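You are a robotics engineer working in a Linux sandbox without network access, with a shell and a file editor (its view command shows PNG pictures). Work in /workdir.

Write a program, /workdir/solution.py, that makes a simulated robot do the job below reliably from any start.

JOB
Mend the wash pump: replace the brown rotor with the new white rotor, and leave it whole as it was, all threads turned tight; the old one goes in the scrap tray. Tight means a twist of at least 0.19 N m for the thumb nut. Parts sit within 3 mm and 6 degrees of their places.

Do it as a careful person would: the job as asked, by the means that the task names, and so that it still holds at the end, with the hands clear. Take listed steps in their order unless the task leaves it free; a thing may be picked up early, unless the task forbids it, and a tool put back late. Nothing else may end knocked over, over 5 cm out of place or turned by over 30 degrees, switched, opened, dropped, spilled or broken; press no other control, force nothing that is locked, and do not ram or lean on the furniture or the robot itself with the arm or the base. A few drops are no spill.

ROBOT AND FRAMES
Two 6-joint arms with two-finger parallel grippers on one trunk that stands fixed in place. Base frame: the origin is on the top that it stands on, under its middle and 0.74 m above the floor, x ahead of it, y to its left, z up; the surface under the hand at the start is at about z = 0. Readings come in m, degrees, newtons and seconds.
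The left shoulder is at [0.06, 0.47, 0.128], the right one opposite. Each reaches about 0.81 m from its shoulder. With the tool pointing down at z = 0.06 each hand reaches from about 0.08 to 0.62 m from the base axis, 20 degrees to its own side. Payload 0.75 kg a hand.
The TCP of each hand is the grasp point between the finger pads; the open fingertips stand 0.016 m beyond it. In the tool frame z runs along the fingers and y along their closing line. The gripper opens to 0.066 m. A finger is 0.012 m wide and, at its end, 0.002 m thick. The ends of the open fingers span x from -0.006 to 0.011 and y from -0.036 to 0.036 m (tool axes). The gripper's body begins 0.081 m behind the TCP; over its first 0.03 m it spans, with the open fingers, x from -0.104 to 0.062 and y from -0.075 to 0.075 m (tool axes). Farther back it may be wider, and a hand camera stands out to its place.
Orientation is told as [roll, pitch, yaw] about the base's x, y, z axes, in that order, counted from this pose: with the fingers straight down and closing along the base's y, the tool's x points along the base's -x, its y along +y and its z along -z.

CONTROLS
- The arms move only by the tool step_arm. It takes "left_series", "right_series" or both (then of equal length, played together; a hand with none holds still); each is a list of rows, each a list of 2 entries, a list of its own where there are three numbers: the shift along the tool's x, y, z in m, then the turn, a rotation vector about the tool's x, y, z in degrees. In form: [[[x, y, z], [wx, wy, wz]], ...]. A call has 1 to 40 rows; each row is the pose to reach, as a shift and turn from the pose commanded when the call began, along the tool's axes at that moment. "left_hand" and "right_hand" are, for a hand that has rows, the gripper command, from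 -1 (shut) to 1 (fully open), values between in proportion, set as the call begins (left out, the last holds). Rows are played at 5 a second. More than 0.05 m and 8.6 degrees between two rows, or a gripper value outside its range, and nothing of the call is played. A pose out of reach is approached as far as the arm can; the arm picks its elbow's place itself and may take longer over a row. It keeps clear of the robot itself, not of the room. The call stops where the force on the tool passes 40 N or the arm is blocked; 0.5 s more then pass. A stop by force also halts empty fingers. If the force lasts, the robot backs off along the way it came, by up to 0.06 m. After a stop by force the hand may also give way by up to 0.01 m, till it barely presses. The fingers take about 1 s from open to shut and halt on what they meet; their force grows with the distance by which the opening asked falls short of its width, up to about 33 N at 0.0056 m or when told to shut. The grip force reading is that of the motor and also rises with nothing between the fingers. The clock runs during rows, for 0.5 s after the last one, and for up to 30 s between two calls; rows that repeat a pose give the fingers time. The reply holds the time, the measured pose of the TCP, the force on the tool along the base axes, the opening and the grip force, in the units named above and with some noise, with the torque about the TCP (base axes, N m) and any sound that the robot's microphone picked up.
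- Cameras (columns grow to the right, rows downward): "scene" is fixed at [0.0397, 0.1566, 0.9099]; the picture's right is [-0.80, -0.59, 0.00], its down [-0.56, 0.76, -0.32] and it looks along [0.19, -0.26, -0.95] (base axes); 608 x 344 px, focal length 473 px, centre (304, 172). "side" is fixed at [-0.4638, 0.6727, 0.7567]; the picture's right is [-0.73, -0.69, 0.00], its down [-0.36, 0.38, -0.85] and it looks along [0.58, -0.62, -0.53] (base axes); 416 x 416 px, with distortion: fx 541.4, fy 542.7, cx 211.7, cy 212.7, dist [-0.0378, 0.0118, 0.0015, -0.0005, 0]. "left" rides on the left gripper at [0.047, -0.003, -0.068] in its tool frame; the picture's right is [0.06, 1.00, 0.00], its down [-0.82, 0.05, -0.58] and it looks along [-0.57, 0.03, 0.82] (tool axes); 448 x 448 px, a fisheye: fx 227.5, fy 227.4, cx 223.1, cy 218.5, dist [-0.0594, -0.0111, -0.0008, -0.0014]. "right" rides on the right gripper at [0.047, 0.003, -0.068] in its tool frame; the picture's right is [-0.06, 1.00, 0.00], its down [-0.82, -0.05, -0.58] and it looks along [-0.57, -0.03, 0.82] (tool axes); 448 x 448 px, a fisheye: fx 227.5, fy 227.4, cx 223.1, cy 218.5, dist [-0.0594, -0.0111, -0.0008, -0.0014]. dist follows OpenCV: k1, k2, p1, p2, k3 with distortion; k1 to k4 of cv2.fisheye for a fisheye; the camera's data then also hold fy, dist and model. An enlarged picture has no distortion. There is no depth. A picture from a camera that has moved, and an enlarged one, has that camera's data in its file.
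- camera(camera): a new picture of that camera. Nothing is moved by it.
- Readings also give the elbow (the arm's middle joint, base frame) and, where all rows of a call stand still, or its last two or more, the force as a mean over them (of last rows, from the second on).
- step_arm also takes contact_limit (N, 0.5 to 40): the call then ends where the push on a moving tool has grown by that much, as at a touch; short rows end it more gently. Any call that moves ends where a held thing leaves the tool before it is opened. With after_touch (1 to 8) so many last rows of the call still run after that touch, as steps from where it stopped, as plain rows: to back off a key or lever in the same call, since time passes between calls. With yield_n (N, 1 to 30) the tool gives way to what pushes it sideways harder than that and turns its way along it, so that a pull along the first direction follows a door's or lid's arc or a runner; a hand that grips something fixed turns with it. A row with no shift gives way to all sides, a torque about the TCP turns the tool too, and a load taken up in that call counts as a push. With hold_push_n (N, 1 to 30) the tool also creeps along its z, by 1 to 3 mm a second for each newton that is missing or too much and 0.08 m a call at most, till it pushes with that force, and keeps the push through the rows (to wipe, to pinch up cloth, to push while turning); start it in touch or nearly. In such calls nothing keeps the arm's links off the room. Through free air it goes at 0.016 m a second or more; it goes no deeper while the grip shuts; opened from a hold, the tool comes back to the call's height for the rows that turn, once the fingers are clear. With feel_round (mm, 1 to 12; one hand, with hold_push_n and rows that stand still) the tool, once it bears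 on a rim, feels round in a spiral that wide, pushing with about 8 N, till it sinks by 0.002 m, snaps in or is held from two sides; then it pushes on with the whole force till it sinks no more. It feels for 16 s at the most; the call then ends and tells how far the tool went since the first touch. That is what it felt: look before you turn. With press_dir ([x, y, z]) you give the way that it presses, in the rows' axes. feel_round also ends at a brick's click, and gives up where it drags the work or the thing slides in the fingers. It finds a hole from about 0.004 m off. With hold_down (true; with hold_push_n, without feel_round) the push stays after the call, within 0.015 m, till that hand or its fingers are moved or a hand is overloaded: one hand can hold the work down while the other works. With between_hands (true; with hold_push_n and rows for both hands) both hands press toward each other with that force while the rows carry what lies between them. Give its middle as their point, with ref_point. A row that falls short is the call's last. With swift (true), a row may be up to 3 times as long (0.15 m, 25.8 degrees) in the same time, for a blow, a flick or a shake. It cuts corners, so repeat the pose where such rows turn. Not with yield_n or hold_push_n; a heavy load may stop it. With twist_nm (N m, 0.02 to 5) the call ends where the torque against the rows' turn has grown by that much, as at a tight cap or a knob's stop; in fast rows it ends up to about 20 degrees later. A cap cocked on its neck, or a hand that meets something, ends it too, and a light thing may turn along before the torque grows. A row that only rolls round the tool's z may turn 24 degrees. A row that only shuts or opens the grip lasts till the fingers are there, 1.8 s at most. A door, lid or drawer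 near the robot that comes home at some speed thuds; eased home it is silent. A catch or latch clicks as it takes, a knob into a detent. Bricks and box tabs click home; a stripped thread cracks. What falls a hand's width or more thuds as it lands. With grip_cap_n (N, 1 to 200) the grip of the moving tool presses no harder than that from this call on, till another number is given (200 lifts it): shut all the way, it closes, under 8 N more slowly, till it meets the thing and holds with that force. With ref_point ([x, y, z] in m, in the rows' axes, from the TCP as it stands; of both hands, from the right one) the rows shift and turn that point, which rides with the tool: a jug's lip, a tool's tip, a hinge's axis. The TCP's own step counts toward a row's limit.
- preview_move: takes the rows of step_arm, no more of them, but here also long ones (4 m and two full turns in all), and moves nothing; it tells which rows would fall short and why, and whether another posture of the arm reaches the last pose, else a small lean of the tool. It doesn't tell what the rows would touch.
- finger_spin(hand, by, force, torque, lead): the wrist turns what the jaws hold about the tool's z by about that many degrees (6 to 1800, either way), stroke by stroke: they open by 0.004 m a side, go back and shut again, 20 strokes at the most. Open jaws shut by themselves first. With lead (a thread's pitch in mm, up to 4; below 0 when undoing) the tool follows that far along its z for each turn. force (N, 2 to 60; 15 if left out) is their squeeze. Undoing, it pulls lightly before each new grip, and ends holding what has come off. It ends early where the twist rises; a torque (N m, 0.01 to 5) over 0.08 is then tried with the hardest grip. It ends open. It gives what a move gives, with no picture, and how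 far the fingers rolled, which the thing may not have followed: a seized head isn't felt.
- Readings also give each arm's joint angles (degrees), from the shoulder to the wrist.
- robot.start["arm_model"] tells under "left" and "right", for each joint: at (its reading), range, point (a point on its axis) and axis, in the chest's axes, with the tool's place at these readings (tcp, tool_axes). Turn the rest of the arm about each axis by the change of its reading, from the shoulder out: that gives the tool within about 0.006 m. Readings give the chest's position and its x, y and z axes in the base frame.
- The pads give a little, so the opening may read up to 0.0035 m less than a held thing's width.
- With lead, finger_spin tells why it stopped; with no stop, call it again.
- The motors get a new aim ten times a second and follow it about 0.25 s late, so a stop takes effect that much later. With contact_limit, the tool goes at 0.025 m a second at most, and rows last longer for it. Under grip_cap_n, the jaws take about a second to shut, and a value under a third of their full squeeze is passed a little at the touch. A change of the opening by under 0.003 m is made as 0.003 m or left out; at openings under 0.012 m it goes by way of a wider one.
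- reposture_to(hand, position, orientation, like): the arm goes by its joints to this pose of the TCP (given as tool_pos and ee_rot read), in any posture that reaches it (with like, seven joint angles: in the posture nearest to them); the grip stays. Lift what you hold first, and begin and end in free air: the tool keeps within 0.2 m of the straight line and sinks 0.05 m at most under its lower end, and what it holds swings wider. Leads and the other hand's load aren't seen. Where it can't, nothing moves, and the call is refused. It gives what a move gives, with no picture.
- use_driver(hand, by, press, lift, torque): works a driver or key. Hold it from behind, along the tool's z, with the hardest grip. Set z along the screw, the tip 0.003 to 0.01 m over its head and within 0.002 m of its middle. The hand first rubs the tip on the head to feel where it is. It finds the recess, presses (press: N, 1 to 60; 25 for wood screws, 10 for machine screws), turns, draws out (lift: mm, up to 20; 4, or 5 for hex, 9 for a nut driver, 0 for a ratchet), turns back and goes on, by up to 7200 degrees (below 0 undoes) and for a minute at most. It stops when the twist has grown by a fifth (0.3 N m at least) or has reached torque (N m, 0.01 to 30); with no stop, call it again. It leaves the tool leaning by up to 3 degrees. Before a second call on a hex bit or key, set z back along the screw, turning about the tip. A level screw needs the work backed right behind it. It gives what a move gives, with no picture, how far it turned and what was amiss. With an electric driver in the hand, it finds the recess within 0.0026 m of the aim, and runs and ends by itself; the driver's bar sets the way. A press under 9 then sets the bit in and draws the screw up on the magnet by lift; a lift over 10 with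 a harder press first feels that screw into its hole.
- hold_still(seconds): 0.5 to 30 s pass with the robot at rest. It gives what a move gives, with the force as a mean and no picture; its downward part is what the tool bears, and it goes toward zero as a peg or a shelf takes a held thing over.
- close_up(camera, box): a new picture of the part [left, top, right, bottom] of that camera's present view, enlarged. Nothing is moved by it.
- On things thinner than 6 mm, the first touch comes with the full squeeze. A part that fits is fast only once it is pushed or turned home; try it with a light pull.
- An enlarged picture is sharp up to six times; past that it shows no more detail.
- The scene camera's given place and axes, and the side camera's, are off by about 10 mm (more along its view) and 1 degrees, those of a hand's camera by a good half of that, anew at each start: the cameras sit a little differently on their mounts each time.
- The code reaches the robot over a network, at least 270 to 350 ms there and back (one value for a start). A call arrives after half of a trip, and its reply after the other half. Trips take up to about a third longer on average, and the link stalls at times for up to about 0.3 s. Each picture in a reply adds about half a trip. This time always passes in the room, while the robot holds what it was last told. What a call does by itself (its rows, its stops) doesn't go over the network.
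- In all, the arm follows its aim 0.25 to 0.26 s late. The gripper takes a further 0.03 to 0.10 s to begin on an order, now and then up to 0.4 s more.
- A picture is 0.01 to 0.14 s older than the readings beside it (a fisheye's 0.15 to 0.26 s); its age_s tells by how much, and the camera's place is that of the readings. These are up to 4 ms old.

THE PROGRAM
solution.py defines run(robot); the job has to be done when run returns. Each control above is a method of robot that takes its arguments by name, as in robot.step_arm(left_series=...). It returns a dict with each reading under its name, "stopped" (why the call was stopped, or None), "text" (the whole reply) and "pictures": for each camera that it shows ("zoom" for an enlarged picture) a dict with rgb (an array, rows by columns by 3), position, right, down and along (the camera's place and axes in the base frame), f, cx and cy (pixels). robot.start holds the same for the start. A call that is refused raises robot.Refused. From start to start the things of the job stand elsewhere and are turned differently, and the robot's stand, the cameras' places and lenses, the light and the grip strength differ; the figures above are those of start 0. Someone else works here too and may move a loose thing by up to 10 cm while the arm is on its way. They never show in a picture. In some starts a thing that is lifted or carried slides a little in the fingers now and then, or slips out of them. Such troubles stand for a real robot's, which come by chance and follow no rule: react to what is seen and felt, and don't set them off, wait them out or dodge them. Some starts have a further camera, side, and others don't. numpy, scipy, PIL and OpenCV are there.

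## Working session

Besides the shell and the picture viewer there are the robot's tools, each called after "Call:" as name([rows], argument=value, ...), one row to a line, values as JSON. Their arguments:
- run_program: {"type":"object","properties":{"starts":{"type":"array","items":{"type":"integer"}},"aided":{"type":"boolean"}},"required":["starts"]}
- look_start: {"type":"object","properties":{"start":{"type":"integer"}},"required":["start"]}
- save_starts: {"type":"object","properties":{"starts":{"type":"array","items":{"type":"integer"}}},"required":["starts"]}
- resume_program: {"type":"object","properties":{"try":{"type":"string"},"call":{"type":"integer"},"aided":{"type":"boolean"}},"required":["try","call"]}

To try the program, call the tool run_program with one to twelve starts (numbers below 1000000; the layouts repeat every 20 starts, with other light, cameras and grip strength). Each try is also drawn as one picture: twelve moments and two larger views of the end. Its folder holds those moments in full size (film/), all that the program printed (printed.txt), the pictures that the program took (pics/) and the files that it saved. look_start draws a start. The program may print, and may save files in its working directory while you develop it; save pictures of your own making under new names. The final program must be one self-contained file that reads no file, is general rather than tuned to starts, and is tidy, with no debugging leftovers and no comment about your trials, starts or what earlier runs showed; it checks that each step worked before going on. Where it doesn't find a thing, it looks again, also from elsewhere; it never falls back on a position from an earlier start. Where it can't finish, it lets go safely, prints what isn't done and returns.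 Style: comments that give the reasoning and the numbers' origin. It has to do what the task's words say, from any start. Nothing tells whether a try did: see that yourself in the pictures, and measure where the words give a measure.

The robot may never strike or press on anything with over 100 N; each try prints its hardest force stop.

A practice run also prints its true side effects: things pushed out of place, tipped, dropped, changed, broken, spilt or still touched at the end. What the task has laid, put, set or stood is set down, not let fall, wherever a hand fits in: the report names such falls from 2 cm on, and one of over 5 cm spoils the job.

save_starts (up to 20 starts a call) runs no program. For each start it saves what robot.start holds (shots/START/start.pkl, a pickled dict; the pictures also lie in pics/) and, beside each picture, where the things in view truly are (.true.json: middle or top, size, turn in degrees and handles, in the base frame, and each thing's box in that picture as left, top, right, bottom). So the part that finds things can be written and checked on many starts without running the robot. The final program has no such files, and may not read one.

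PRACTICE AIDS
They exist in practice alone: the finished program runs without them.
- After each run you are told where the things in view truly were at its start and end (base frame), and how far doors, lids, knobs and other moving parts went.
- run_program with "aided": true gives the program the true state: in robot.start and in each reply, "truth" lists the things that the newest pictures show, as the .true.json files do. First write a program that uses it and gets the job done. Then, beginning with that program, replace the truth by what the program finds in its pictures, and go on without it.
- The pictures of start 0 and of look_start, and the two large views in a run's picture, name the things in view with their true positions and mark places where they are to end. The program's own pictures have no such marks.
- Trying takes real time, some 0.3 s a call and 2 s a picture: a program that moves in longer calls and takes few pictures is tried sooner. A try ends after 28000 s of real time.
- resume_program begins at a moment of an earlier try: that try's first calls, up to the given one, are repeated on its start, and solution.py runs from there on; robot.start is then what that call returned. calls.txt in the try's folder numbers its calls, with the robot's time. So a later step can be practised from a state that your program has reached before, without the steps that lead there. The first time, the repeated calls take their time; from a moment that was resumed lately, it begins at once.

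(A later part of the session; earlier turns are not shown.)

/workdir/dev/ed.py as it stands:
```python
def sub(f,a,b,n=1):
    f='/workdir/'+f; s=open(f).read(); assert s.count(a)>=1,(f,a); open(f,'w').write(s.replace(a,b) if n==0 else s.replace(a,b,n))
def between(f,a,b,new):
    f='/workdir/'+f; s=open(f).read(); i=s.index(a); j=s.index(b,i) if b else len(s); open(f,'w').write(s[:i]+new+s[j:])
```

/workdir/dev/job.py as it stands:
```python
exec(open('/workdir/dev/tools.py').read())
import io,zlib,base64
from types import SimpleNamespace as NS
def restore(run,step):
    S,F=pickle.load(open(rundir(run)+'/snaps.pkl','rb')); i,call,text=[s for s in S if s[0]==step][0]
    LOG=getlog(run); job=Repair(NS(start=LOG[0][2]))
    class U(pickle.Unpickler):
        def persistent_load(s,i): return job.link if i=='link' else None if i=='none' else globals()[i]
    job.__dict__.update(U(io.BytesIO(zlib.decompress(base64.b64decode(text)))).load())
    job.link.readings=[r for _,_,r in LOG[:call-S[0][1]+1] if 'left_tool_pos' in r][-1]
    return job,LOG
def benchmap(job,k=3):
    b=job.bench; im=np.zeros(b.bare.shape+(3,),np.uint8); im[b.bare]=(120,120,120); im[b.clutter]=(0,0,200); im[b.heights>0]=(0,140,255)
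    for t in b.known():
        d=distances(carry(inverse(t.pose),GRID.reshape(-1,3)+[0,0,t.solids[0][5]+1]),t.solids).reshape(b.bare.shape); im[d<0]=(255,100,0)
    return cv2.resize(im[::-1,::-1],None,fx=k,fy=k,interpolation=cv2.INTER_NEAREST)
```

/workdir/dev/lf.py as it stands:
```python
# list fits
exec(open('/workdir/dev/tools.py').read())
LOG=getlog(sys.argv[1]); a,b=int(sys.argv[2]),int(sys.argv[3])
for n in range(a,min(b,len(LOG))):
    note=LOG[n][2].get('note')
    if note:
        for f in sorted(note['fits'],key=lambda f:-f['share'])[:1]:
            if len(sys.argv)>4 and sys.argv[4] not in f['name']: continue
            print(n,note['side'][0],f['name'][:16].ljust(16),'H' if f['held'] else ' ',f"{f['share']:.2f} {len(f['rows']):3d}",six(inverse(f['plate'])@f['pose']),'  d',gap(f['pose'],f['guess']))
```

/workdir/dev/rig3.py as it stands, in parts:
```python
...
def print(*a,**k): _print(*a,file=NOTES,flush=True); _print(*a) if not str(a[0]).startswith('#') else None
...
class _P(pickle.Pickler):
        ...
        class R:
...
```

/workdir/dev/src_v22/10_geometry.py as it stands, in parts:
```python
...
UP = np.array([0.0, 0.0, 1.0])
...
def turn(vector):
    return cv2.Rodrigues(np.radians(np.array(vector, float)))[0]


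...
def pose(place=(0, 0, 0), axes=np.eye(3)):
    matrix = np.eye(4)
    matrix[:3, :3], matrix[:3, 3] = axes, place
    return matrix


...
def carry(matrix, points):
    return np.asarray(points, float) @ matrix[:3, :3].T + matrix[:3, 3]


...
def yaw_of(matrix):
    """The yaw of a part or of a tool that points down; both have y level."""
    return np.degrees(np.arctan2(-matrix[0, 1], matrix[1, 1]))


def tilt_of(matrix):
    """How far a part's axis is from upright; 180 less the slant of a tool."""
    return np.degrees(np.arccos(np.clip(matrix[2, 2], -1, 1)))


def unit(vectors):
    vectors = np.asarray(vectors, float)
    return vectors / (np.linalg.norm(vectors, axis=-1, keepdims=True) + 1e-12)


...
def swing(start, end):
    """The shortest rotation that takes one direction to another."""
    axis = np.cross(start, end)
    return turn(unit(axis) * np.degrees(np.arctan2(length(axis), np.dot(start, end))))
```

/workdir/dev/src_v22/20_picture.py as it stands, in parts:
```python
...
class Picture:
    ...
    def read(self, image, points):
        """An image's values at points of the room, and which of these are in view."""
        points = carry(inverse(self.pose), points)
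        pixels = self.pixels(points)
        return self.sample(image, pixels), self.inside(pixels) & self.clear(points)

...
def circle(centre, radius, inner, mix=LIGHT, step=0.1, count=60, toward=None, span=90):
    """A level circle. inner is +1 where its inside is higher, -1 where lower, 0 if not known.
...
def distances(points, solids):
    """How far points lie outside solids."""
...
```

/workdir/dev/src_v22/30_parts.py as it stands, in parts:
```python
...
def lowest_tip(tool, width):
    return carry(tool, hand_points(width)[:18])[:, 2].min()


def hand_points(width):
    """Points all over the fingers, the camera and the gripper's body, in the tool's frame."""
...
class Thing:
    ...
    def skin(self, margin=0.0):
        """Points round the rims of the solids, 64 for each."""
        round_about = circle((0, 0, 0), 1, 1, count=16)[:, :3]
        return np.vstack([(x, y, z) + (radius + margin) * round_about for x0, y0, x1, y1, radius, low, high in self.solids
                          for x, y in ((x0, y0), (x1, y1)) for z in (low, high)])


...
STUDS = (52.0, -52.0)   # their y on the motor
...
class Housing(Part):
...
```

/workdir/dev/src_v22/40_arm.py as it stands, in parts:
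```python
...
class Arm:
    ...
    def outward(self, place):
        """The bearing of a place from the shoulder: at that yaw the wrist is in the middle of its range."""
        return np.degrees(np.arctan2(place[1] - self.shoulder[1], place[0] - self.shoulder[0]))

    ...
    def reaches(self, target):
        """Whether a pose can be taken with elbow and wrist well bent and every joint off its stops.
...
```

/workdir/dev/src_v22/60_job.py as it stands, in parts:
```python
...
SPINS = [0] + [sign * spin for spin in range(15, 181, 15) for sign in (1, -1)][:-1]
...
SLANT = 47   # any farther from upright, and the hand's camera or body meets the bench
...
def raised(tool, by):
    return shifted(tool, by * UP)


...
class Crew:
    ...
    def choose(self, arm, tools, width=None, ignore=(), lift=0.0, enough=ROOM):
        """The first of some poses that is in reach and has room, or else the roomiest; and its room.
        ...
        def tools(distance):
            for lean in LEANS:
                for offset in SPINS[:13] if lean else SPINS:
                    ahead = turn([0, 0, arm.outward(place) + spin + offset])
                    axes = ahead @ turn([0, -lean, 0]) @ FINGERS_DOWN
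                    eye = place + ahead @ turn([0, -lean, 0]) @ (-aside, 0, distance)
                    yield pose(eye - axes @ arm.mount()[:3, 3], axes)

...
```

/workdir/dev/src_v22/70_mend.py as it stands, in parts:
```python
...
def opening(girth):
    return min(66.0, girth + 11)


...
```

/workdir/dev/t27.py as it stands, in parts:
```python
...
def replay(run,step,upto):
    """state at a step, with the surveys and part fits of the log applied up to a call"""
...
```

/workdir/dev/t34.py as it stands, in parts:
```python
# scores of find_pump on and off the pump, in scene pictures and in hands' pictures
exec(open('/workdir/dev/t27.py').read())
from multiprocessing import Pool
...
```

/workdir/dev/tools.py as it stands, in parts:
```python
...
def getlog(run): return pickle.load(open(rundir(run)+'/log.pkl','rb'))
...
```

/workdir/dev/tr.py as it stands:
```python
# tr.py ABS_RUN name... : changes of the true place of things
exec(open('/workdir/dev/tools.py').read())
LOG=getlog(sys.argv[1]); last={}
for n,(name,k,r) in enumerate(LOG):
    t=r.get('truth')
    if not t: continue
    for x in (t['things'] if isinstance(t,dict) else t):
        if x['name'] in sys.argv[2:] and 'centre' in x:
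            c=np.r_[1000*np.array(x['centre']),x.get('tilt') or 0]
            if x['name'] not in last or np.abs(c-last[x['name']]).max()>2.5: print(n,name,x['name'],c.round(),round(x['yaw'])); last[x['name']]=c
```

View /workdir/pics/m.png

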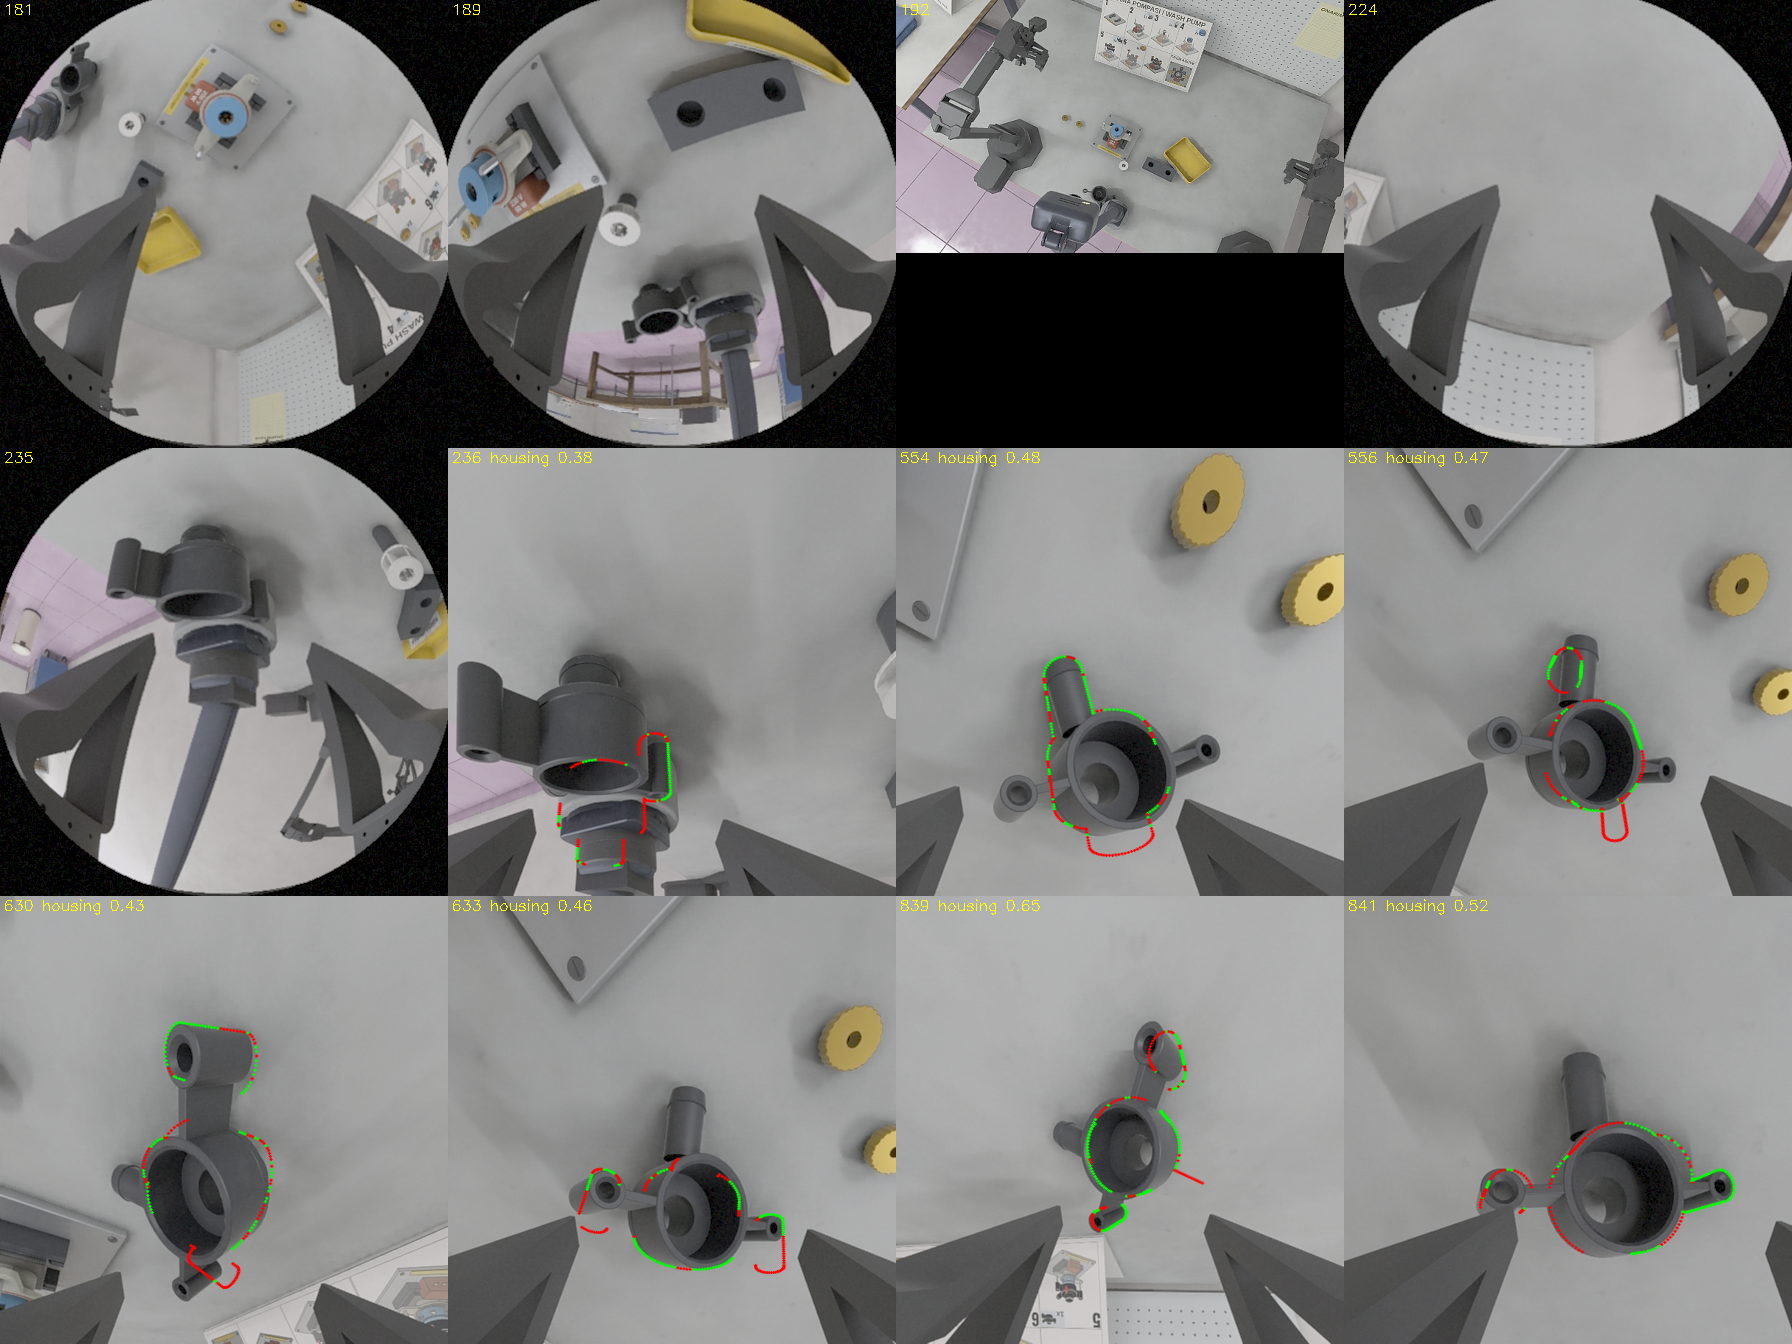

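```bash
cd /workdir && cat dev/mock.py; cat dev/m7.py
```

```text
# kinematic dry run with mocked vision: tests the planning and the recovery logic
exec(open('/workdir/dev/tools.py').read())
import traceback,time,io,contextlib
from types import SimpleNamespace as NS
from multiprocessing import Pool
W=None
def note(*a): pass
class World:
    class Refused(Exception): pass
    roll=0.5
    def __init__(s,layout,seed,p):
        s.rng=np.random.default_rng(seed); s.p=p; s.log=[]; s.calls=0; s.clock=0; s.drops=0; s.hits={}
        s.start=pickle.load(open(f'/workdir/shots/{layout}/start.pkl','rb')); T={}
        for f in glob.glob(f'/workdir/shots/{layout}/pics/*.true.json'):
            for x in json.load(open(f))['things']: T[x['name']]=x
        T.setdefault('leaflet',dict(centre=[0.52,0.15,0],yaw=-90))
        c=lambda n:1000*np.array(T[n]['centre'])*(1,1,0)
        P=upright(c('pump motor')+(14,0,0))
        s.plate,s.motor=Plate('plate',P),Motor('motor',P); s.mast=Mast('mast',np.eye(4))
        s.leaflet=Leaflet('leaflet',upright(c('leaflet'),T['leaflet']['yaw']+90)@pose((-96.5,0,0)))
        s.trueleaf=Thing('leaflet',s.leaflet.pose); s.trueleaf.solids=[(x+15,-195,x+15,195,15,0,min(2*x,265)) for x in range(2,190,6)]
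        s.tray=Thing('tray',upright(c('scrap tray'),T['scrap tray']['yaw'])); s.tray.solids=[(-73,y,73,y,2,0,30) for y in (-53,53)]+[(x,-53,x,53,2,0,30) for x in (-73,73)]
        s.parts={p.name:p for p in [Nut('first thumb nut',P@pose((0,52,90))),Nut('second thumb nut',P@pose((0,-52,90))),Housing('housing',P@pose((0,0,58))),Ring('diffuser ring',P@pose((0,0,58))),Rotor('brown rotor'),Rotor('white rotor')]}
        s.parts['brown rotor'].pose=P@pose((0,0,32)); s.parts['white rotor'].pose=upright(c('white rotor'))
        s.block=Thing('block',upright((P[0,3]-55,-165,0),90)); s.block.solids=[(-45,y,45,y,8,0,30) for y in(-14,0,14)]
        s.bench=Bench([s.plate,s.motor,s.mast,s.trueleaf,s.tray]+list(s.parts.values()))
        if all(distances(carry(inverse(t.pose),carry(s.block.pose,s.block.skin(15))),t.solids).min()>0 for t in s.bench.things): s.bench.things.append(s.block)
        s.arms={}
        for side in('left','right'):
            ch=Chain(s.start,side); q=np.array(s.start[side+'_joint angles'])[Chain.JOINTS]
            s.arms[side]=NS(chain=ch,q=q,tool=ch.solve(q)[0],width=66.,held=None,shoulder=ch.points[1],side=side)
        s.start.update(s.reply())
    def say(s,*a): s.log.append(f'{s.calls} '+' '.join(str(x) for x in a))
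    def reply(s,stopped=None,text=''):
        r=dict(stopped=stopped,text=text,clock=s.clock)
        for side,a in s.arms.items():
            r.update({side+'_tool_pos':a.tool[:3,3]/1000,side+'_ee_rot':Rotation.from_matrix(a.tool[:3,:3]@FINGERS_DOWN).as_euler('xyz',degrees=True),side+'_joint angles':np.insert(a.q,2,0),side+'_width':a.width/1000,side+'_torque':[0,0,getattr(a,'twist',0.1)]})
        return r
    def stud(s,p):
        l=carry(inverse(s.plate.pose),p.pose[:3,3]); return isinstance(p,Nut) and min(length(l[:2]-(0,y)) for y in STUDS)<2 and l[2]<97
    def rest(s,p,xy,tilt,yaw):
        if isinstance(p,Housing) and tilt==90: axes=turn([0,0,yaw])@turn([0,-90,0])
        elif isinstance(p,Housing) and tilt==120: axes=turn([0,0,yaw])@turn([0,s.rng.choice([-120,120]),0])
        else: axes=turn([0,0,yaw])@turn([tilt,0,0])
        l=carry(inverse(s.tray.pose),np.r_[xy,0]); z=4*(abs(l[0])<73 and abs(l[1])<53)
        p.pose=pose(np.r_[xy-axes[:2,2]*p.height/2,z-(p.skin()@axes[2]).min()],axes)
    def free(s,p): return all(distances(carry(inverse(t.pose),carry(p.pose,p.skin(-0.3))),t.solids).min()>0 for t in s.bench.things if t is not p) and distances(carry(inverse(s.plate.pose),p.middle[None]*(1,1,0)),s.plate.solids)[0]>0
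    def fall(s,p):
        at=p.middle[:2]; s.drops+=1
        for k in range(500):
            s.rest(p,at+s.rng.normal(0,45+k/4,2),s.rng.choice(p.rests),s.rng.uniform(0,360))
            if s.free(p): break
        if s.rng.random()<s.roll:
            way=turn([0,0,s.rng.uniform(0,360)])[0]
            for k in range(60):
                old=p.pose; p.pose=shifted(old,2*way)
                if not s.free(p) or p.middle[0]<-120: p.pose=old; break
        s.say('DROP',p.name,p.middle.round(),round(tilt_of(p.pose)))
    def step_arm(s,**k):
        s.calls+=1; side='left' if 'left_series' in k else 'right'; a=s.arms[side]; rows=k[side+'_series']; text=''
        assert 1<=len(rows)<=40
        where=[f.name for f in traceback.extract_stack() if f.filename.endswith(('60_job.py','70_mend.py')) and f.name not in('run','persist','move_part','put')]
        if side+'_hand' in k:
            w=33*(k[side+'_hand']+1)
            if w==0 and not a.held:
                w0=a.width; a.width=0
                ys=np.arange(-33,33.1,0.25); pads=np.array([(3,y,z) for z in (TIP-2,TIP-6,TIP-10) for y in ys]); best=0
                for p in s.parts.values():
                    if p.name in('diffuser ring','brown rotor','white rotor') and p.pose[2,3]>30 and any(q is not p and not isinstance(q,Nut) and q.radius!=17 and q.name<'z' and q.pose[2,3]>50 and length((q.pose-p.pose)[:2,3])<3 and (q.name=='housing' or p.radius==17) for q in s.parts.values()): continue
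                    inside=(distances(carry(inverse(p.pose)@a.tool,pads),p.solids)<0)&(np.abs(pads[:,1])<w0/2+1)
                    if inside.sum()>best: best=inside.sum(); got=p; span=np.ptp(pads[inside,1])
                if best>10: p=got; a.held=p; p.grip=inverse(a.tool)@p.pose; a.width=span-0.8; a.z0=a.tool[2,3]; a.slip=s.rng.random()<s.p and s.drops<3
            elif w>0:
                a.width=w; p=a.held; a.held=None
                if p is not None and p.pose[2,3]<28 or p is not None and tilt_of(p.pose)>10:
                    t=tilt_of(p.pose); low=carry(p.pose,p.skin())[:,2].min(); n=min(p.rests,key=lambda r:abs(r-t)+(0 if r else 15))
                    if low>12: s.say('LET FALL',p.name,low)
                    yaw=yaw_of(p.pose) if t<10 else np.degrees(np.arctan2(p.pose[0,2],-p.pose[1,2]))
                    if isinstance(p,Housing) and n: yaw=yaw_of(p.pose)
                    s.rest(p,p.middle[:2],n,yaw); s.say('set',p.name,p.middle.round(),round(t),'->',n)
                elif p is not None and not s.stud(p): p.pose[2,3]=max(p.pose[2,3],p.seat)
        t0=a.tool; last=np.eye(4)
        for i,(sh,ro) in enumerate(rows):
            n=nudge(np.r_[1000*np.array(sh),ro]); d=six_of(inverse(last)@n); last=n; s.clock+=0.2
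            if length(d[:3])>50 or length(d[3:])>(24 if length(d[3:5])<1e-6 else 8.6): raise s.Refused(f'row {d}')
            q,miss=a.chain.angles_for(t0@n,a.q)
            if miss>0.5: text='out of reach'; s.hits['reach '+'>'.join(where)]=miss
            old=a.tool; a.q=q; a.tool=a.chain.solve(q)[0]; p=a.held
            if p is not None and s.stud(p) and where[-1] in('stroke','tighten'):
                z=p.pose[2,3]-d[5]/360; a.twist=0.1+max(0,90-z)*360*0.012; p.pose[2,3]=min(z,96); p.grip=inverse(a.tool)@p.pose
                if z<90-0.03 and 'twist_nm' in k: return s.reply('twist')
            elif p is not None:
                p.pose=a.tool@p.grip
                if a.slip and a.tool[2,3]>a.z0+20: a.held=None; a.width=0; s.fall(p); return s.reply('held thing left the tool')
            if length(d)>4 or i==len(rows)-1:
                for t in s.bench.things:
                    if t is p or t not in(s.mast,s.trueleaf) and a.tool[2,3]>190: continue
                    load=carry(p.grip,p.skin()) if p is not None and where[-1] in('travel',) else None
                    r=Bench.room(NS(heights=s.bench.heights,known=lambda ig:[t]),a,a.tool,a.width,(),load)
                    if r<-4.5: key=f'hit {t.name} '+'>'.join(where); s.hits[key]=min(r,s.hits.get(key,0))
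        return s.reply(None,text)
    def truemap(s):
        m=np.zeros(GRID.shape[:2],bool)
        l=carry(inverse(s.tray.pose),GRID); m|=(np.abs(l[...,0])<78)&(np.abs(l[...,1])<58)
        for t in s.bench.things:
            near=np.linalg.norm(GRID-t.pose[:3,3]*(1,1,0),axis=-1)<t.span+60
            for z in(4,12,25): m[near]|=distances(carry(inverse(t.pose),GRID[near]+z*UP),t.solids)<1
        return m
def _picture(self,points=None): W.calls+=1; return NS(pose=self.tool@self.mount())
Arm.picture=_picture
def _sight(self,arm,thing,slack,reach=25,depths=(0,),least=0.5):
    W.calls+=1; t=W.parts.get(thing.name)
    if t is None: return True
    if length(t.middle-thing.middle)>15 or t.pose[:3,2]@thing.pose[:3,2]<0.9: return False
    thing.pose=t.pose.copy(); return True
Crew.sight=_sight
def _see_plate(self,arm,guess=None): W.calls+=1; arm.learnt=True; return True
Crew.see_plate=_see_plate
def _scene(self): self.leaflet.pose=W.leaflet.pose; return NS(pose=pose((40,150,910)))
Crew.scene_picture=_scene
best_fit=lambda *a,**k:NS(share=1,view=a[2])
find_pump=lambda p:W.plate.pose
find_tray=lambda p:W.tray.pose[:3,3]+4*UP if length((p.pose-W.tray.pose)[:2,3])<0.8*p.pose[2,3] else None
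def _survey(self,picture):
    eye=picture.pose[:3,3]; seen=np.linalg.norm(GRID-eye,axis=-1)<1.45*eye[2]; plain=~W.truemap()
    shown=~self.hides(GRID[seen],eye,margin=5)
    self.bare[seen],self.clutter[seen]=shown&plain[seen],shown&~plain[seen]
    self.heights=30.0*cv2.morphologyEx(self.clutter.astype(np.uint8),cv2.MORPH_OPEN,np.ones((2,2),np.uint8))
Bench.survey=_survey
def spots_like(picture,part,tops):
    c=carry(W.parts[part.name].pose,part.heart*UP); c[2]=part.heart
    return c[None] if length((picture.pose[:3,3]-c)[:2])<(0.9 if picture.pose[2,3]>250 else 1.5)*picture.pose[2,3] else np.zeros((0,3))
likely_poses=lambda picture,part,spot,sup:[W.parts[part.name].pose]
def _judge(self,arm,picture,part,guesses):
    t=W.parts[part.name]; return [NS(pose=t.pose.copy(),share=float(length((g-t.pose)[:3,3])<12),colour=1,worth=1 if length((g-t.pose)[:3,3])<12 else -9,count=50) for g in guesses]
Repair.judge=_judge
import functools
_hp=hand_points; _hpc=functools.lru_cache(None)(_hp); hand_points=lambda w:_hpc(round(w))
WIGGLE=WIGGLE[-8:]*0
Arm.tool_at=lambda s,q,e=None:s.chain.solve(q)[0]
_af=Chain.angles_for
Chain.angles_for=lambda s,t,q,f=None:_af(s,t,q)
_hid=hidden
def hidden(points,eye,solids,beyond=False):
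    out=np.zeros(len(points),bool); ray=points[:,:2]-eye[:2]; n=(ray**2).sum(1)+1e-9
    for so in solids:
        c=np.array([so[0]+so[2],so[1]+so[3]])/2; R=np.hypot(so[2]-so[0],so[3]-so[1])/2+so[4]
        t=np.clip(ray@(c-eye[:2])/n,np.clip((eye[2]-so[6])/(eye[2]-points[:,2]+1e-9),0,1),1); k=(((eye[:2]+t[:,None]*ray-c)**2).sum(1)<R*R)&~out
        if k.any(): out[k]=_hid(points[k],eye,[so])
    return out
def one(a):
    global W
    W=World(*a); t=time.process_time(); out=io.StringIO()
    class O:
        def write(s,x): x.strip() and W.say('>>',x)
    with contextlib.redirect_stdout(O()):
        try: run(W)
        except Exception: W.say(traceback.format_exc())
    ok='mended' in W.log[-1]
    L=W.log if (not ok or V) else [l for l in W.log if 'DROP' in l or '>>' in l and 'slipped' not in l and 'left the tool' not in l and 'mended' not in l]
    return f'== {a} {"ok" if ok else "FAIL"} calls {W.calls} cpu {time.process_time()-t:.0f}\n'+''.join('   '+l+'\n' for l in L)+''.join(f'   !! {k} {v:.1f}\n' for k,v in W.hits.items())
if __name__=='__main__':
    p=float(sys.argv[1]); seed=int(sys.argv[2]); L=[int(x) for x in sys.argv[3:]] or range(20); V=len(L)<3
    for r in Pool(2).imap(one,[(l,seed*100+l,p) for l in L]): print(r,end='',flush=True)
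# one fallen part, to be stood up on bare bench
exec(open('/workdir/dev/mock.py').read().split("if __name__")[0])
def case(seed):
    global W
    rng=np.random.default_rng(seed); layout=seed%20; W=World(layout,seed,0); W.roll=0.7; job=Repair(W); t=time.process_time()
    job.plate.pose=job.motor.pose=W.plate.pose; job.leaflet.pose=W.leaflet.pose; job.tray=find_tray(NS(pose=raised(W.tray.pose,500)))
    order=job.nuts+[job.housing,job.ring,job.old_rotor,job.new_rotor]; k=rng.integers(6); part=order[k]
    for p in order: p.pose=W.parts[p.name].pose
    for a in(job.left,job.right): a.learnt=True
    for y in(-200,200): job.bench.survey(NS(pose=pose((200,y,400))))
    for a in(job.left,job.right): a.move(job.rest_pose(a))
    for p in order[:min(k,4)]:
        p.pose=W.parts[p.name].pose=upright(job.bench.free_places(p,job.parking(job.left),35)[0]); job.bench.survey(NS(pose=pose((200,200,400))))
    if k==5: job.old_rotor.pose=W.parts['brown rotor'].pose=upright(job.tray)
    job.working=job.arm_for(part,part.middle); W.fall(W.parts[part.name]); part.lose(); picks=[]
    g=job.grasp
    def grasp(arm,p,girth): g(arm,p,girth); picks.append((arm.side[0],round(girth),round(p.lean)))
    job.grasp=grasp
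    class O:
        def write(s,x): x.strip() and W.say('>>',x)
    ok=True
    with contextlib.redirect_stdout(O()):
        try: job.persist(lambda:job.move_part(part,lambda p:p.stands and len(picks)>0))
        except Trouble as e: ok=False; W.say('STOP',e)
    return f'{seed} {"ok" if ok else "FAIL"} cpu {time.process_time()-t:.0f} {W.log[0]} {picks}\n'+''.join('      '+l+'\n' for l in W.log[1:] if '>>' in l or not ok or V)+''.join(f'      !! {k} {v:.1f}\n' for k,v in W.hits.items())
if __name__=='__main__':
    A=sys.argv[1:]; L=range(*map(int,A[0].split(':'))) if ':' in A[0] else [int(x) for x in A]; V=len(L)<3
    for r in Pool(2).imap(case,L): print(r,end='',flush=True)
```

```bash
cd /workdir && cat > dev/t36.py <<'E'
exec(open('/workdir/dev/tools.py').read())
from scipy.spatial import ConvexHull
def cyl(a,b,r,n=72):
    a,b=np.array(a,float),np.array(b,float); R=swing(UP,unit(b-a)); c=circle((0,0,0),r,1,count=n)[:,:3]@R.T
    return np.vstack([a+c,b+c])
P=np.vstack([cyl((0,0,0),(0,0,32),28.75),cyl((0,0,32),(0,0,56),14.9),cyl((20,-8.7,16.5),(60,-8.7,16.5),9)]+[cyl((0,y,0),(0,y,32),8) for y in STUDS])
H=ConvexHull(P)
def settle(down,com):
    # descend the height of the centre of mass
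    d=unit(down); h=lambda d:((P-com)@d).max()
    step=2.0
    while step>0.02:
        c=[turn(step*unit(np.cross(d,v)))@d for v in circle((0,0,0),1,1,count=48)[:,:3]@swing(UP,d).T] if abs(d[2]+1)>1e-9 else [turn(step*v)@d for v in circle((0,0,0),1,1,count=48)[:,:3]]
        b=min(c,key=h)
        if h(b)<h(d)-1e-9: d=b
        else: step/=2
    return d
if __name__=='__main__':
  for com in ([2,0,21],[3,-1,24],[3,-1,27]):
    print(com)
    for tilt in range(10,180,10):
        row=[]
        for az in range(0,360,15):
            d=np.array([np.sin(np.radians(tilt))*np.cos(np.radians(az)),np.sin(np.radians(tilt))*np.sin(np.radians(az)),-np.cos(np.radians(tilt))])
            e=settle(d,np.array(com,float)); row.append(f'{np.degrees(np.arccos(-e[2])):4.0f}')
        print(f'{tilt:4d}:',''.join(row))
E
time python dev/t36.py; python - <<'E'
exec(open('/workdir/dev/tools.py').read())
import collections
C=collections.Counter()
for d in sorted(glob.glob('/workdir/runs/0[12]*_*')):
    if not os.path.exists(d+'/log.pkl'): continue
    last=None;cnt=0
    for n,(name,k,r) in enumerate(getlog(d)):
        t=r.get('truth')
        if t:
            for x in (t['things'] if isinstance(t,dict) else t):
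                if 'housing' in x['name'] and 'centre' in x and x['centre'][2]<0.045 and (x.get('tilt') or 0)>5 and name=='close_up':
                    C[d[-11:],x['tilt'],round(1000*x['centre'][2])]+=1
print([(k,v) for k,v in C.items() if v>1])
E
```

```text
[2, 0, 21]
  10:    0   0   0   0   0   0   0   0   0   0   0   0   0   0   0   0   0   0   0   0   0   0   0   0
  20:    0   0   0   0   0   0   0   0   0   0   0   0   0   0   0   0   0   0   0   0   0   0   0   0
  30:    0   0   0   0   0   0   0   0   0   0   0   0   0   0   0   0   0   0   0   0   0   0   0   0
  40:    0   0   0   0   0   0   0   0   0   0   0   0   0   0   0   0   0   0   0   0   0   0   0   0
  50:    0   0   0   0   0   0   0   0   0   0   0   0   0   0   0   0   0   0   0   0   0   0   0   0
  60:    0   0   0   0   0   0   0   0   0  90  90  90  90  90  90  90   0   0   0   0   0   0   0   0
  70:    0   0   0  90  90  90   0  90  90  90  90  90  90  90  90  90  90  90   0   0   0   0   0   0
  80:   90  90  90  90  90  90  90  90  90  90  90  90  90  90  90  90  90  90  90  90  90  90  90   0
  90:  135 135  90  90  90  90  90  90  90  90  90  90  90  90  90  90  90  90  90  90  90  90 140 135
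 100:  135 135 135 135 135 135  90  90  90  90  90  90  90  90  90  90  90  90  90 140 140 140 140 140
 110:  135 135 135 135 135 135 135 120 120 120 120 120 120 120 120 120 120 120 140 140 140 140 140 140
 120:  135 135 135 135 135 135 135 120 120 120 120 120 120 120 120 120 120 120 140 140 140 140 140 140
 130:  135 135 135 135 135 135 135 120 120 120 120 120 120 120 120 120 120 120 140 140 140 140 140 140
 140:  135 135 135 135 135 135 135 135 120 120 120 120 120 120 120 120 120 140 140 140 140 140 140 140
 150:  135 135 135 135 135 135 135 135 120 120 120 120 120 120 120 120 120 140 140 140 140 140 140 140
 160:  180 180 180 180 180 180 180 180 180 180 180 180 180 180 180 180 180 180 180 180 180 180 180 180
 170:  180 180 180 180 180 180 180 180 180 180 180 180 180 180 180 180 180 180 180 180 180 180 180 180
[3, -1, 24]
  10:    0   0   0   0   0   0   0   0   0   0   0   0   0   0   0   0   0   0   0   0   0   0   0   0
  20:    0   0   0   0   0   0   0   0   0   0   0   0   0   0   0   0   0   0   0   0   0   0   0   0
  30:    0   0   0   0   0   0   0   0   0   0   0   0   0   0   0   0   0   0   0   0   0   0   0   0
  40:    0   0   0   0   0   0   0   0   0   0   0   0   0   0   0   0   0   0   0   0   0   0   0   0
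  50:    0   0   0   0   0   0   0   0   0   0   0   0   0   0   0   0   0   0   0   0   0   0   0   0
  60:    0   0   0   0   0   0   0   0  90  90  90  90  90  90  90  90  90   0   0   0   0   0   0   0
  70:    0   0 135 135 135 135 135  90  90  90  90  90  90  90  90  90  90  90 140  90 140   0   0   0
  80:  135 135 135 135  91 135 135  90  90  90  90  90  90  90  90  90  90  90  90 140 140 140 140 135
  90:  135 135 135 135 135 135 135  90  90  90  90  90  90  90  90  90  90  90 140  90 140 140 140 140
 100:  135 135 135 135 135 135 135 120  90  90  90  90  90  90  90  90  90 120 140 140 140 140 140 140
 110:  135 135 135 135 135 135 135 120 120 120 120 120 120 120 120 120 120 120 140 140 140 140 140 140
 120:  135 135 135 135 135 135 135 120 120 120 120 120 120 120 120 120 120 120 140 140 140 140 140 140
 130:  135 135 135 135 135 135 135 135 120 120 120 120 120 120 120 120 120 140 140 140 140 140 140 140
 140:  135 135 135 135 135 135 135 135 120 120 120 120 120 120 120 120 120 140 140 140 140 140 140 140
 150:  135 135 135 135 135 135 135 135 135 120 120 120 120 120 120 120 140 140 140 140 140 140 140 140
 160:  180 180 180 180 180 180 180 180 180 180 180 180 180 180 180 180 180 180 180 180 180 180 180 180
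 170:  180 180 180 180 180 180 180 180 180 180 180 180 180 180 180 180 180 180 180 180 180 180 180 180
[3, -1, 27]
  10:    0   0   0   0   0   0   0   0   0   0   0   0   0   0   0   0   0   0   0   0   0   0   0   0
  20:    0   0   0   0   0   0   0   0   0   0   0   0   0   0   0   0   0   0   0   0   0   0   0   0
  30:    0   0   0   0   0   0   0   0   0   0   0   0   0   0   0   0   0   0   0   0   0   0   0   0
  40:    0   0   0   0   0   0   0   0   0   0   0   0   0   0   0   0   0   0   0   0   0   0   0   0
  50:    0   0   0   0   0   0   0   0   0   0   0  90  90  90  90   0   0   0   0   0   0   0   0   0
  60:    0   0   0   0   0   0   0   0  90  90  90  90  90  90  90  90  90   0   0   0   0   0   0   0
  70:    0 135 135 135 135 135 135  90  90  90  90  90  90  90  90  90  90  90 140 140 140 140   0   0
  80:  135 135 135 135 135 135 135  90  90  90  90  90  90  90  90  90  90  90 140 140 140 140 140 140
  90:  135 135 135 135 135 135 135  90  90  90  90  90  90  90  90  90  90  90 140 140 140 140 140 140
 100:  135 135 135 135 135 135 135 120 120 120 120 120 120 120 120 120 120 120 140 140 140 140 140 140
 110:  135 135 135 135 135 135 135 120 120 120 120 120 120 120 120 120 120 120 140 140 140 140 140 140
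 120:  135 135 135 135 135 135 135 180 120 120 120 120 120 120 120 120 120 140 140 140 140 140 140 140
 130:  135 135 135 135 135 135 135 180 120 120 120 120 120 120 120 120 120 140 140 140 140 140 140 140
 140:  146 135 135 135 135 135 135 180 180 120 120 120 120 120 120 120 140 140 140 140 140 140 140 140
 150:  140 135 135 135 135 135 135 180 180 180 180 180 180 180 140 140 140 140 140 140 140 140 140 140
 160:  180 180 180 180 180 180 180 180 180 180 180 180 180 180 180 180 180 180 180 180 180 180 180 180
 170:  180 180 180 180 180 180 180 180 180 180 180 180 180 180 180 180 180 180 180 180 180 180 180 180
[(('017_start11', 122, 39), 32), (('/017_start4', 90, 44), 31), (('/017_start8', 90, 44), 34), (('018_start29', 140, 23), 4), (('020_start40', 135, 21), 6), (('020_start40', 142, 24), 5), (('020_start40', 150, 24), 5), (('022_start88', 164, 29), 11), (('022_start88', 164, 28), 3), (('022_start88', 135, 21), 97), (('022_start88', 140, 23), 4), (('022_start88', 135, 44), 5), (('022_start96', 16, 32), 4)]
real	1m40.458s
user	1m40.478s
sys	0m0.082s
```

```bash
cd /workdir && python - <<'E'
exec(open('dev/ed.py').read())
sub('dev/mock.py','class World:','''def _cyl(a,b,r,n=48):
    a,b=np.array(a,float),np.array(b,float); R=swing(UP,unit(b-a)); c=circle((0,0,0),r,1,count=n)[:,:3]@R.T
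    return np.vstack([a+c,b+c])
_P=np.vstack([_cyl((0,0,0),(0,0,32),28.75),_cyl((0,0,32),(0,0,56),14.9),_cyl((20,-8.7,16.5),(60,-8.7,16.5),9)]+[_cyl((0,y,0),(0,y,32),8) for y in STUDS])-(3,-1,24)
_C=circle((0,0,0),1,1,count=96)[:,:3]
def topple(axes):
    """the housing's axes after it has rolled to rest"""
    step=2.0; h=lambda D:(D@_P.T).max(-1)
    while step>0.1:
        D=(-UP*np.cos(np.radians(step))+_C*np.sin(np.radians(step))); k=np.argmin(h(D@axes))
        if h(D[k]@axes)<h(-UP@axes)-1e-9: axes=swing(D[k],-UP)@axes
        else: step/=2
    return swing(axes[:,2],UP)@axes if axes[2,2]>0.99 else swing(axes[:,2],-UP)@axes if axes[2,2]<-0.99 else axes
class World:''')
sub('dev/mock.py','''        if isinstance(p,Housing) and tilt==90: axes=turn([0,0,yaw])@turn([0,-90,0])
        elif isinstance(p,Housing) and tilt==120: axes=turn([0,0,yaw])@turn([0,s.rng.choice([-120,120]),0])
''','''        if isinstance(p,Housing): axes=topple(p.pose[:3,:3] if yaw is None else Rotation.random(random_state=int(s.rng.integers(1e9))).as_matrix())
''')
sub('dev/mock.py','''                    if isinstance(p,Housing) and n: yaw=yaw_of(p.pose)
''','''                    if isinstance(p,Housing): yaw=None
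''')
sub('dev/mock.py',"round(t),'->',n)","round(t),'->',round(tilt_of(p.pose)))")
sub('dev/m7.py',"k=rng.integers(6);","k=rng.integers(6); k=int(os.environ.get('K',k));")
E
cat > dev/t37.py <<'E'
# the least lean for each grip of the housing at its rests, in the open
exec(open('/workdir/dev/mock.py').read().split("if __name__")[0])
h=Housing('h'); seen=set()
for seed in range(200):
    axes=topple(Rotation.random(random_state=seed).as_matrix()); key=tuple(np.round(axes[2]/0.25).astype(int)) if abs(axes[2,2])<0.99 else round(axes[2,2])
    if key in seen or axes[2,2]>0.9: continue
    seen.add(key); h.pose=pose((0,0,-(h.skin()@axes[2]).min()),axes); row=[]
    level=np.degrees(np.arctan2(h.pose[2,1],h.pose[2,0]))
    for point,girth,endwise in [(None,h.girth,False)]+h.spare_grips:
        got=None
        for lean,spin in product(sorted(range(-180,181,4),key=abs),SPINS):
            hold=h.hold(lean,level+spin+180*(lean>0),point,endwise); t=h.pose@hold
            if tilt_of(t)>180-SLANT:
                short=max(0,2.5-lowest_tip(t,opening(girth))); P=hand_points(opening(girth)); gaps=carry(raised(t,short),P)[:,2]-np.where(P[:,2]<-55,8,0)
                if short<6 and distances(carry(hold,hand_points(girth+3)),h.solids).min()>0 and gaps.min()>0.5: got=(lean,spin); break
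        row.append(got)
    print(round(tilt_of(h.pose)),round(level),row)
E
time OMP_NUM_THREADS=1 python dev/t37.py
```

```text
90 23 [(-44, 0), (-44, 0), None, (-52, 30), None]
135 -144 [None, (-88, 0), (-152, 0), (-148, -75), (-92, 15)]
90 -23 [(-44, 0), (-44, 0), None, None, (-52, -30)]
140 137 [None, (-96, 15), (-104, -30), (-96, -15), (-148, -45)]
180 149 [None, None, (-136, -30), (-136, -15), (-136, 75)]
120 -19 [(-76, 0), (-76, 0), (-144, -30), None, (-84, -30)]
90 -19 [(-44, 0), (-44, 0), None, None, (-52, -30)]
120 23 [(-76, 0), (-76, 0), (152, 15), (-84, 30), (152, 45)]
90 -4 [(-44, 0), (-44, 0), None, None, (-76, -45)]
real	0m7.671s
user	0m7.511s
sys	0m0.076s
```

```bash
cd /workdir && cat > dev/t38.py <<'E'
exec(open('/workdir/dev/t27.py').read())
run='/workdir/runs/022_start88'
for call in (329,369,398,430,458,577,606):
    job,LOG=replay(run,6,call); h=job.housing; arm=job.left
    level=np.degrees(np.arctan2(h.pose[2,1],h.pose[2,0])); row=[]
    for point,girth,endwise in [(None,h.girth,False)]+h.spare_grips:
        got=None; why={}
        for lean,spin in product(sorted(range(-180,181,4),key=abs),SPINS):
            hold=h.hold(lean,level+spin+180*(lean>0),point,endwise); t=h.pose@hold
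            if tilt_of(t)>180-SLANT:
                short=max(0,2.5-lowest_tip(t,opening(girth))); t=raised(t,short)
                w='short' if short>=6 else 'closes' if distances(carry(hold,hand_points(girth+3)),h.solids).min()<=0 else 'back' if not arm.reaches(t@pose((0,0,-90))) else 'reach' if not arm.reaches(t) else 'lift' if not arm.reaches(raised(t,60)) else 'room' if job.choose(arm,[t],opening(girth),lift=60)[1]<0.5 else None
                if w is None: got=(lean,spin); break
                if abs(lean)<=104: why[w]=why.get(w,0)+1
        row.append((got,why))
    print(call,h.middle,round(tilt_of(h.pose)),'top toward',round(np.degrees(np.arctan2(h.pose[1,2],h.pose[0,2]))-arm.outward(h.middle)))
    for r in row: print('     ',r)
E
time OMP_NUM_THREADS=1 python dev/t38.py
```

```text
329 [34.88 87.57 28.94] 135 top toward 103
      (None, {'closes': 37, 'room': 1})
      (None, {'room': 8, 'closes': 30})
      (None, {'closes': 38})
      (None, {'closes': 24, 'room': 10, 'back': 4})
      (None, {'closes': 38})
369 [382.84 298.46  30.56] 140 top toward 164
      (None, {'closes': 25, 'back': 1})
      (None, {'closes': 20, 'back': 2, 'room': 4})
      ((-124, -15), {'closes': 16, 'back': 9, 'room': 1})
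      ((-108, -15), {'closes': 16, 'back': 9, 'reach': 1})
      ((152, -60), {'closes': 26})
398 [108.77 281.8   29.95] 135 top toward 134
      (None, {'closes': 35, 'back': 3})
      (None, {'back': 14, 'closes': 23, 'reach': 1})
      ((152, 0), {'closes': 38})
      ((152, 45), {'closes': 38})
      ((-92, 15), {'closes': 3})
430 [396.94 285.54  28.59] 136 top toward 31
      (None, {'closes': 31, 'room': 1})
      (None, {'closes': 27, 'room': 4, 'back': 1})
      ((152, 0), {'closes': 32})
      ((-108, 15), {'closes': 20, 'back': 12})
      ((152, 45), {'closes': 32})
458 [348.19 430.6   28.86] 135 top toward 60
      (None, {'closes': 30, 'room': 2})
      (None, {'closes': 21, 'room': 11})
      ((152, 0), {'closes': 32})
      ((152, 45), {'closes': 32})
      ((-92, 15), {'closes': 1})
577 [396.66 288.96  29.2 ] 135 top toward 30
      (None, {'closes': 30, 'room': 2})
      (None, {'closes': 21, 'room': 10, 'back': 1})
      ((152, 0), {'closes': 32})
      ((152, 45), {'closes': 32})
      ((-108, 15), {'closes': 20, 'back': 12})
606 [157.41 254.23  29.96] 135 top toward 72
      (None, {'closes': 35, 'room': 2, 'reach': 1})
      (None, {'room': 11, 'closes': 23, 'back': 1, 'reach': 3})
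      ((152, 0), {'closes': 38})
      ((152, 45), {'closes': 38})
      ((-100, 15), {'closes': 13, 'room': 6})
real	3m35.154s
user	3m22.530s
sys	0m12.480s
```

```bash
cd /workdir && sed -n '/STEP 8/,$p' runs/022_start90/notes.txt | cut -c1-230 | head -60; python dev/tr.py /workdir/runs/022_start90 "brown rotor" "white rotor" | tail -12; python dev/lf.py /workdir/runs/022_start90 376 405 brown; echo; sed -n '/STEP 8/,$p' runs/022_start99/notes.txt | cut -c1-230 | head -30;  python dev/tr.py /workdir/runs/022_start99 "brown rotor" | tail
```

```text
#308 t=838 STEP 8 put the brown rotor in the scrap tray
#308 t=838 find brown rotor
#326 t=890 lift right brown rotor
#332 SOUND heard: thud
#334 INJECT brown rotor carry [241.85  -6.56 154.35] 0.0
injected slip brown rotorcarry; trying again
#334 t=907 back_off right
#335 t=909 find brown rotor
#335 t=909 identify right brown rotor  
#344 t=971 identify right brown rotor 
#350 identify brown rotor [193.69  40.84  10.75] | t141 y173 z40 0.41/0.22 c0.27/0.03 -244 | t164 y174 z48 0.43/0.22 c0.19/0.04 -238
#352 t=1004 identify left brown rotor 
#355 t=1009 identify left brown rotor 
#360 t=1027 identify left brown rotor 
#364 t=1047 identify right brown rotor 
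#369 t=1061 identify left brown rotor 
#374 t=1076 identify right brown rotor 
#380 identify brown rotor [ 36.87 -33.73  15.76] | t76 y-168 z7 0.83/0.72 c0.99/0.97 115 | t136 y95 z47 0.44/0.50 c0.96/0.96 -22
#382 t=1104 identify right brown rotor 
#386 t=1114 identify right brown rotor 
#390 t=1125 identify right brown rotor 
#393 t=1131 identify right brown rotor 
#399 identify brown rotor [ 37.99 -33.02  15.77] | t77 y120 z7 0.82/0.73 c0.89/0.92 110 | t107 y-60 z23 0.62/0.19 c0.72/0.75 -73 | t179 y-180 z44 0.41/0.28 c0.69/0.59 -143
#401 t=1161 identify right brown rotor 
#407 t=1186 identify right brown rotor 
#410 t=1193 identify right brown rotor 
#417 t=1215 identify right brown rotor 
#423 t=1235 identify left brown rotor 
#428 t=1249 identify right brown rotor 
#434 t=1269 identify left brown rotor 
#440 t=1293 identify right brown rotor 
#445 t=1308 identify left brown rotor 
#448 t=1313 identify left brown rotor 
the brown rotor is nowhere to be seen; trying again
#451 t=1324 back_off left
#452 t=1336 find brown rotor
#453 t=1341 identify right brown rotor  
#462 t=1366 identify right brown rotor 
#468 identify brown rotor [193.92  47.68  14.33] | t75 y-129 z5 0.40/0.25 c0.18/0.10 -271 | t98 y-75 z32 0.42/0.32 c0.19/0.05 -233
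#470 t=1398 identify left brown rotor 
#473 t=1403 identify left brown rotor 
#478 t=1429 identify left brown rotor 
#482 t=1449 identify right brown rotor 
#487 t=1463 identify left brown rotor 
#492 t=1478 identify right brown rotor 
#499 identify brown rotor [ 37.94 -32.85  15.81] | t77 y126 z7 0.87/0.73 c0.87/0.88 116 | t167 y128 z47 0.45/0.20 c0.83/0.69 -98 | t115 y-58 z34 0.46/0.22 c0.67/0.73 -105
#501 t=1505 identify right brown rotor 
#505 t=1514 identify right brown rotor 
#509 t=1526 identify right brown rotor 
#511 t=1532 identify right brown rotor 
#517 t=1555 identify right brown rotor 
#526 t=1583 identify right brown rotor 
#532 t=1603 identify left brown rotor 
#536 t=1609 identify left brown rotor 
#540 t=1632 identify right brown rotor 
#547 t=1655 identify right brown rotor 
#552 t=1670 identify left brown rotor 
#555 t=1675 identify left brown rotor 
the brown rotor is nowhere to be seen; trying again
#558 t=1684 back_off left
0 start white rotor [ 69. -68.  23.   0.] -33
0 start brown rotor [270.  30.  55.   0.] -90
327 step_arm brown rotor [269.  29.  66.   0.] -90
328 step_arm brown rotor [269.  30. 111.   0.] -90
330 step_arm brown rotor [270.  31. 163.   1.] -90
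331 step_arm brown rotor [255.  -5. 155.   1.] -90
332 step_arm white rotor [ 40. -90.  14.  76.] -21
332 step_arm brown rotor [ 40. -43.  14.  77.] -109
378 r brown rotor        0.83 117 [-251.14  -83.52    6.57   77.68   65.38  127.67]   d [  2.39  -2.4   -8.96   5.35 -12.54   4.79]
380 r brown rotor        0.72  90 [-251.25  -83.53    7.06   77.76   65.65  127.71]   d [-0.11 -0.    0.48 -0.05  0.12  0.19]
382 r brown rotor        0.31  86 [-249.43  -83.98    9.4    76.54   63.61  128.69]   d [ 1.81 -0.49  2.34  0.96 -1.43 -0.67]
386 r brown rotor        0.28 130 [ 137.12 -109.03   42.94  179.62    1.86   -0.79]   d [-0.49  0.84 -0.54 -0.36  0.51 -0.02]
393 r brown rotor        0.39 119 [-64.29 -48.79  14.95  -3.19 107.93 143.17]   d [ 2.78  1.47 -0.18  0.82 -2.1   7.33]
396 r brown rotor        0.82 121 [-249.98  -83.08    6.98   45.57   77.89   99.01]   d [-2.42 -0.2  -1.08 -7.78 14.71 -1.25]
399 r brown rotor        0.73  96 [-251.35  -83.2     7.28   45.59   77.19   99.2 ]   d [-1.37 -0.09  0.3   0.4  -0.37 -0.26]
401 r brown rotor        0.33  85 [-249.5   -84.      9.07   44.8    73.97  100.04]   d [ 1.84 -0.84  1.78  1.45 -2.25 -0.95]

#251 t=623 STEP 8 put the brown rotor in the scrap tray
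#251 t=623 find brown rotor
#267 t=666 lift right brown rotor
#273 INJECT brown rotor top [271.15  66.99 105.72] 0.0
injected slip brown rotortop; trying again
#273 t=679 back_off right
#275 t=684 find brown rotor
#275 t=684 identify right brown rotor  
#284 t=698 identify right brown rotor 
#290 identify brown rotor [259.4   76.99  85.82] | t143 y1 z116 0.51/0.24 c0.90/0.73 -91
#292 t=723 identify left brown rotor 
#298 t=742 identify right brown rotor 
#305 t=758 identify left brown rotor 
#311 identify brown rotor [213.36  78.22  22.96] | t102 y94 z31 0.50/0.51 c0.21/0.18 -145
#313 t=780 identify right brown rotor 
#318 t=796 identify left brown rotor 
#322 t=804 identify left brown rotor 
#324 t=809 identify left brown rotor 
#328 t=823 identify right brown rotor 
#333 t=836 identify right brown rotor 
#336 t=840 identify right brown rotor 
#339 t=846 identify right brown rotor 
#345 t=869 identify right brown rotor 
#348 t=876 identify right brown rotor 
#355 t=895 identify left brown rotor 
#361 t=918 identify left brown rotor 
#364 t=923 identify left brown rotor 
#367 t=940 identify right brown rotor 
#372 t=953 identify left brown rotor 
#375 t=962 identify left brown rotor 
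37 camera brown rotor [270.  80.  55.   0.] -90
268 step_arm brown rotor [270.  79.  64.   1.] -90
269 step_arm brown rotor [271.  79. 106.   0.] -90
271 step_arm brown rotor [264.  83.  77.  26.] -96
```

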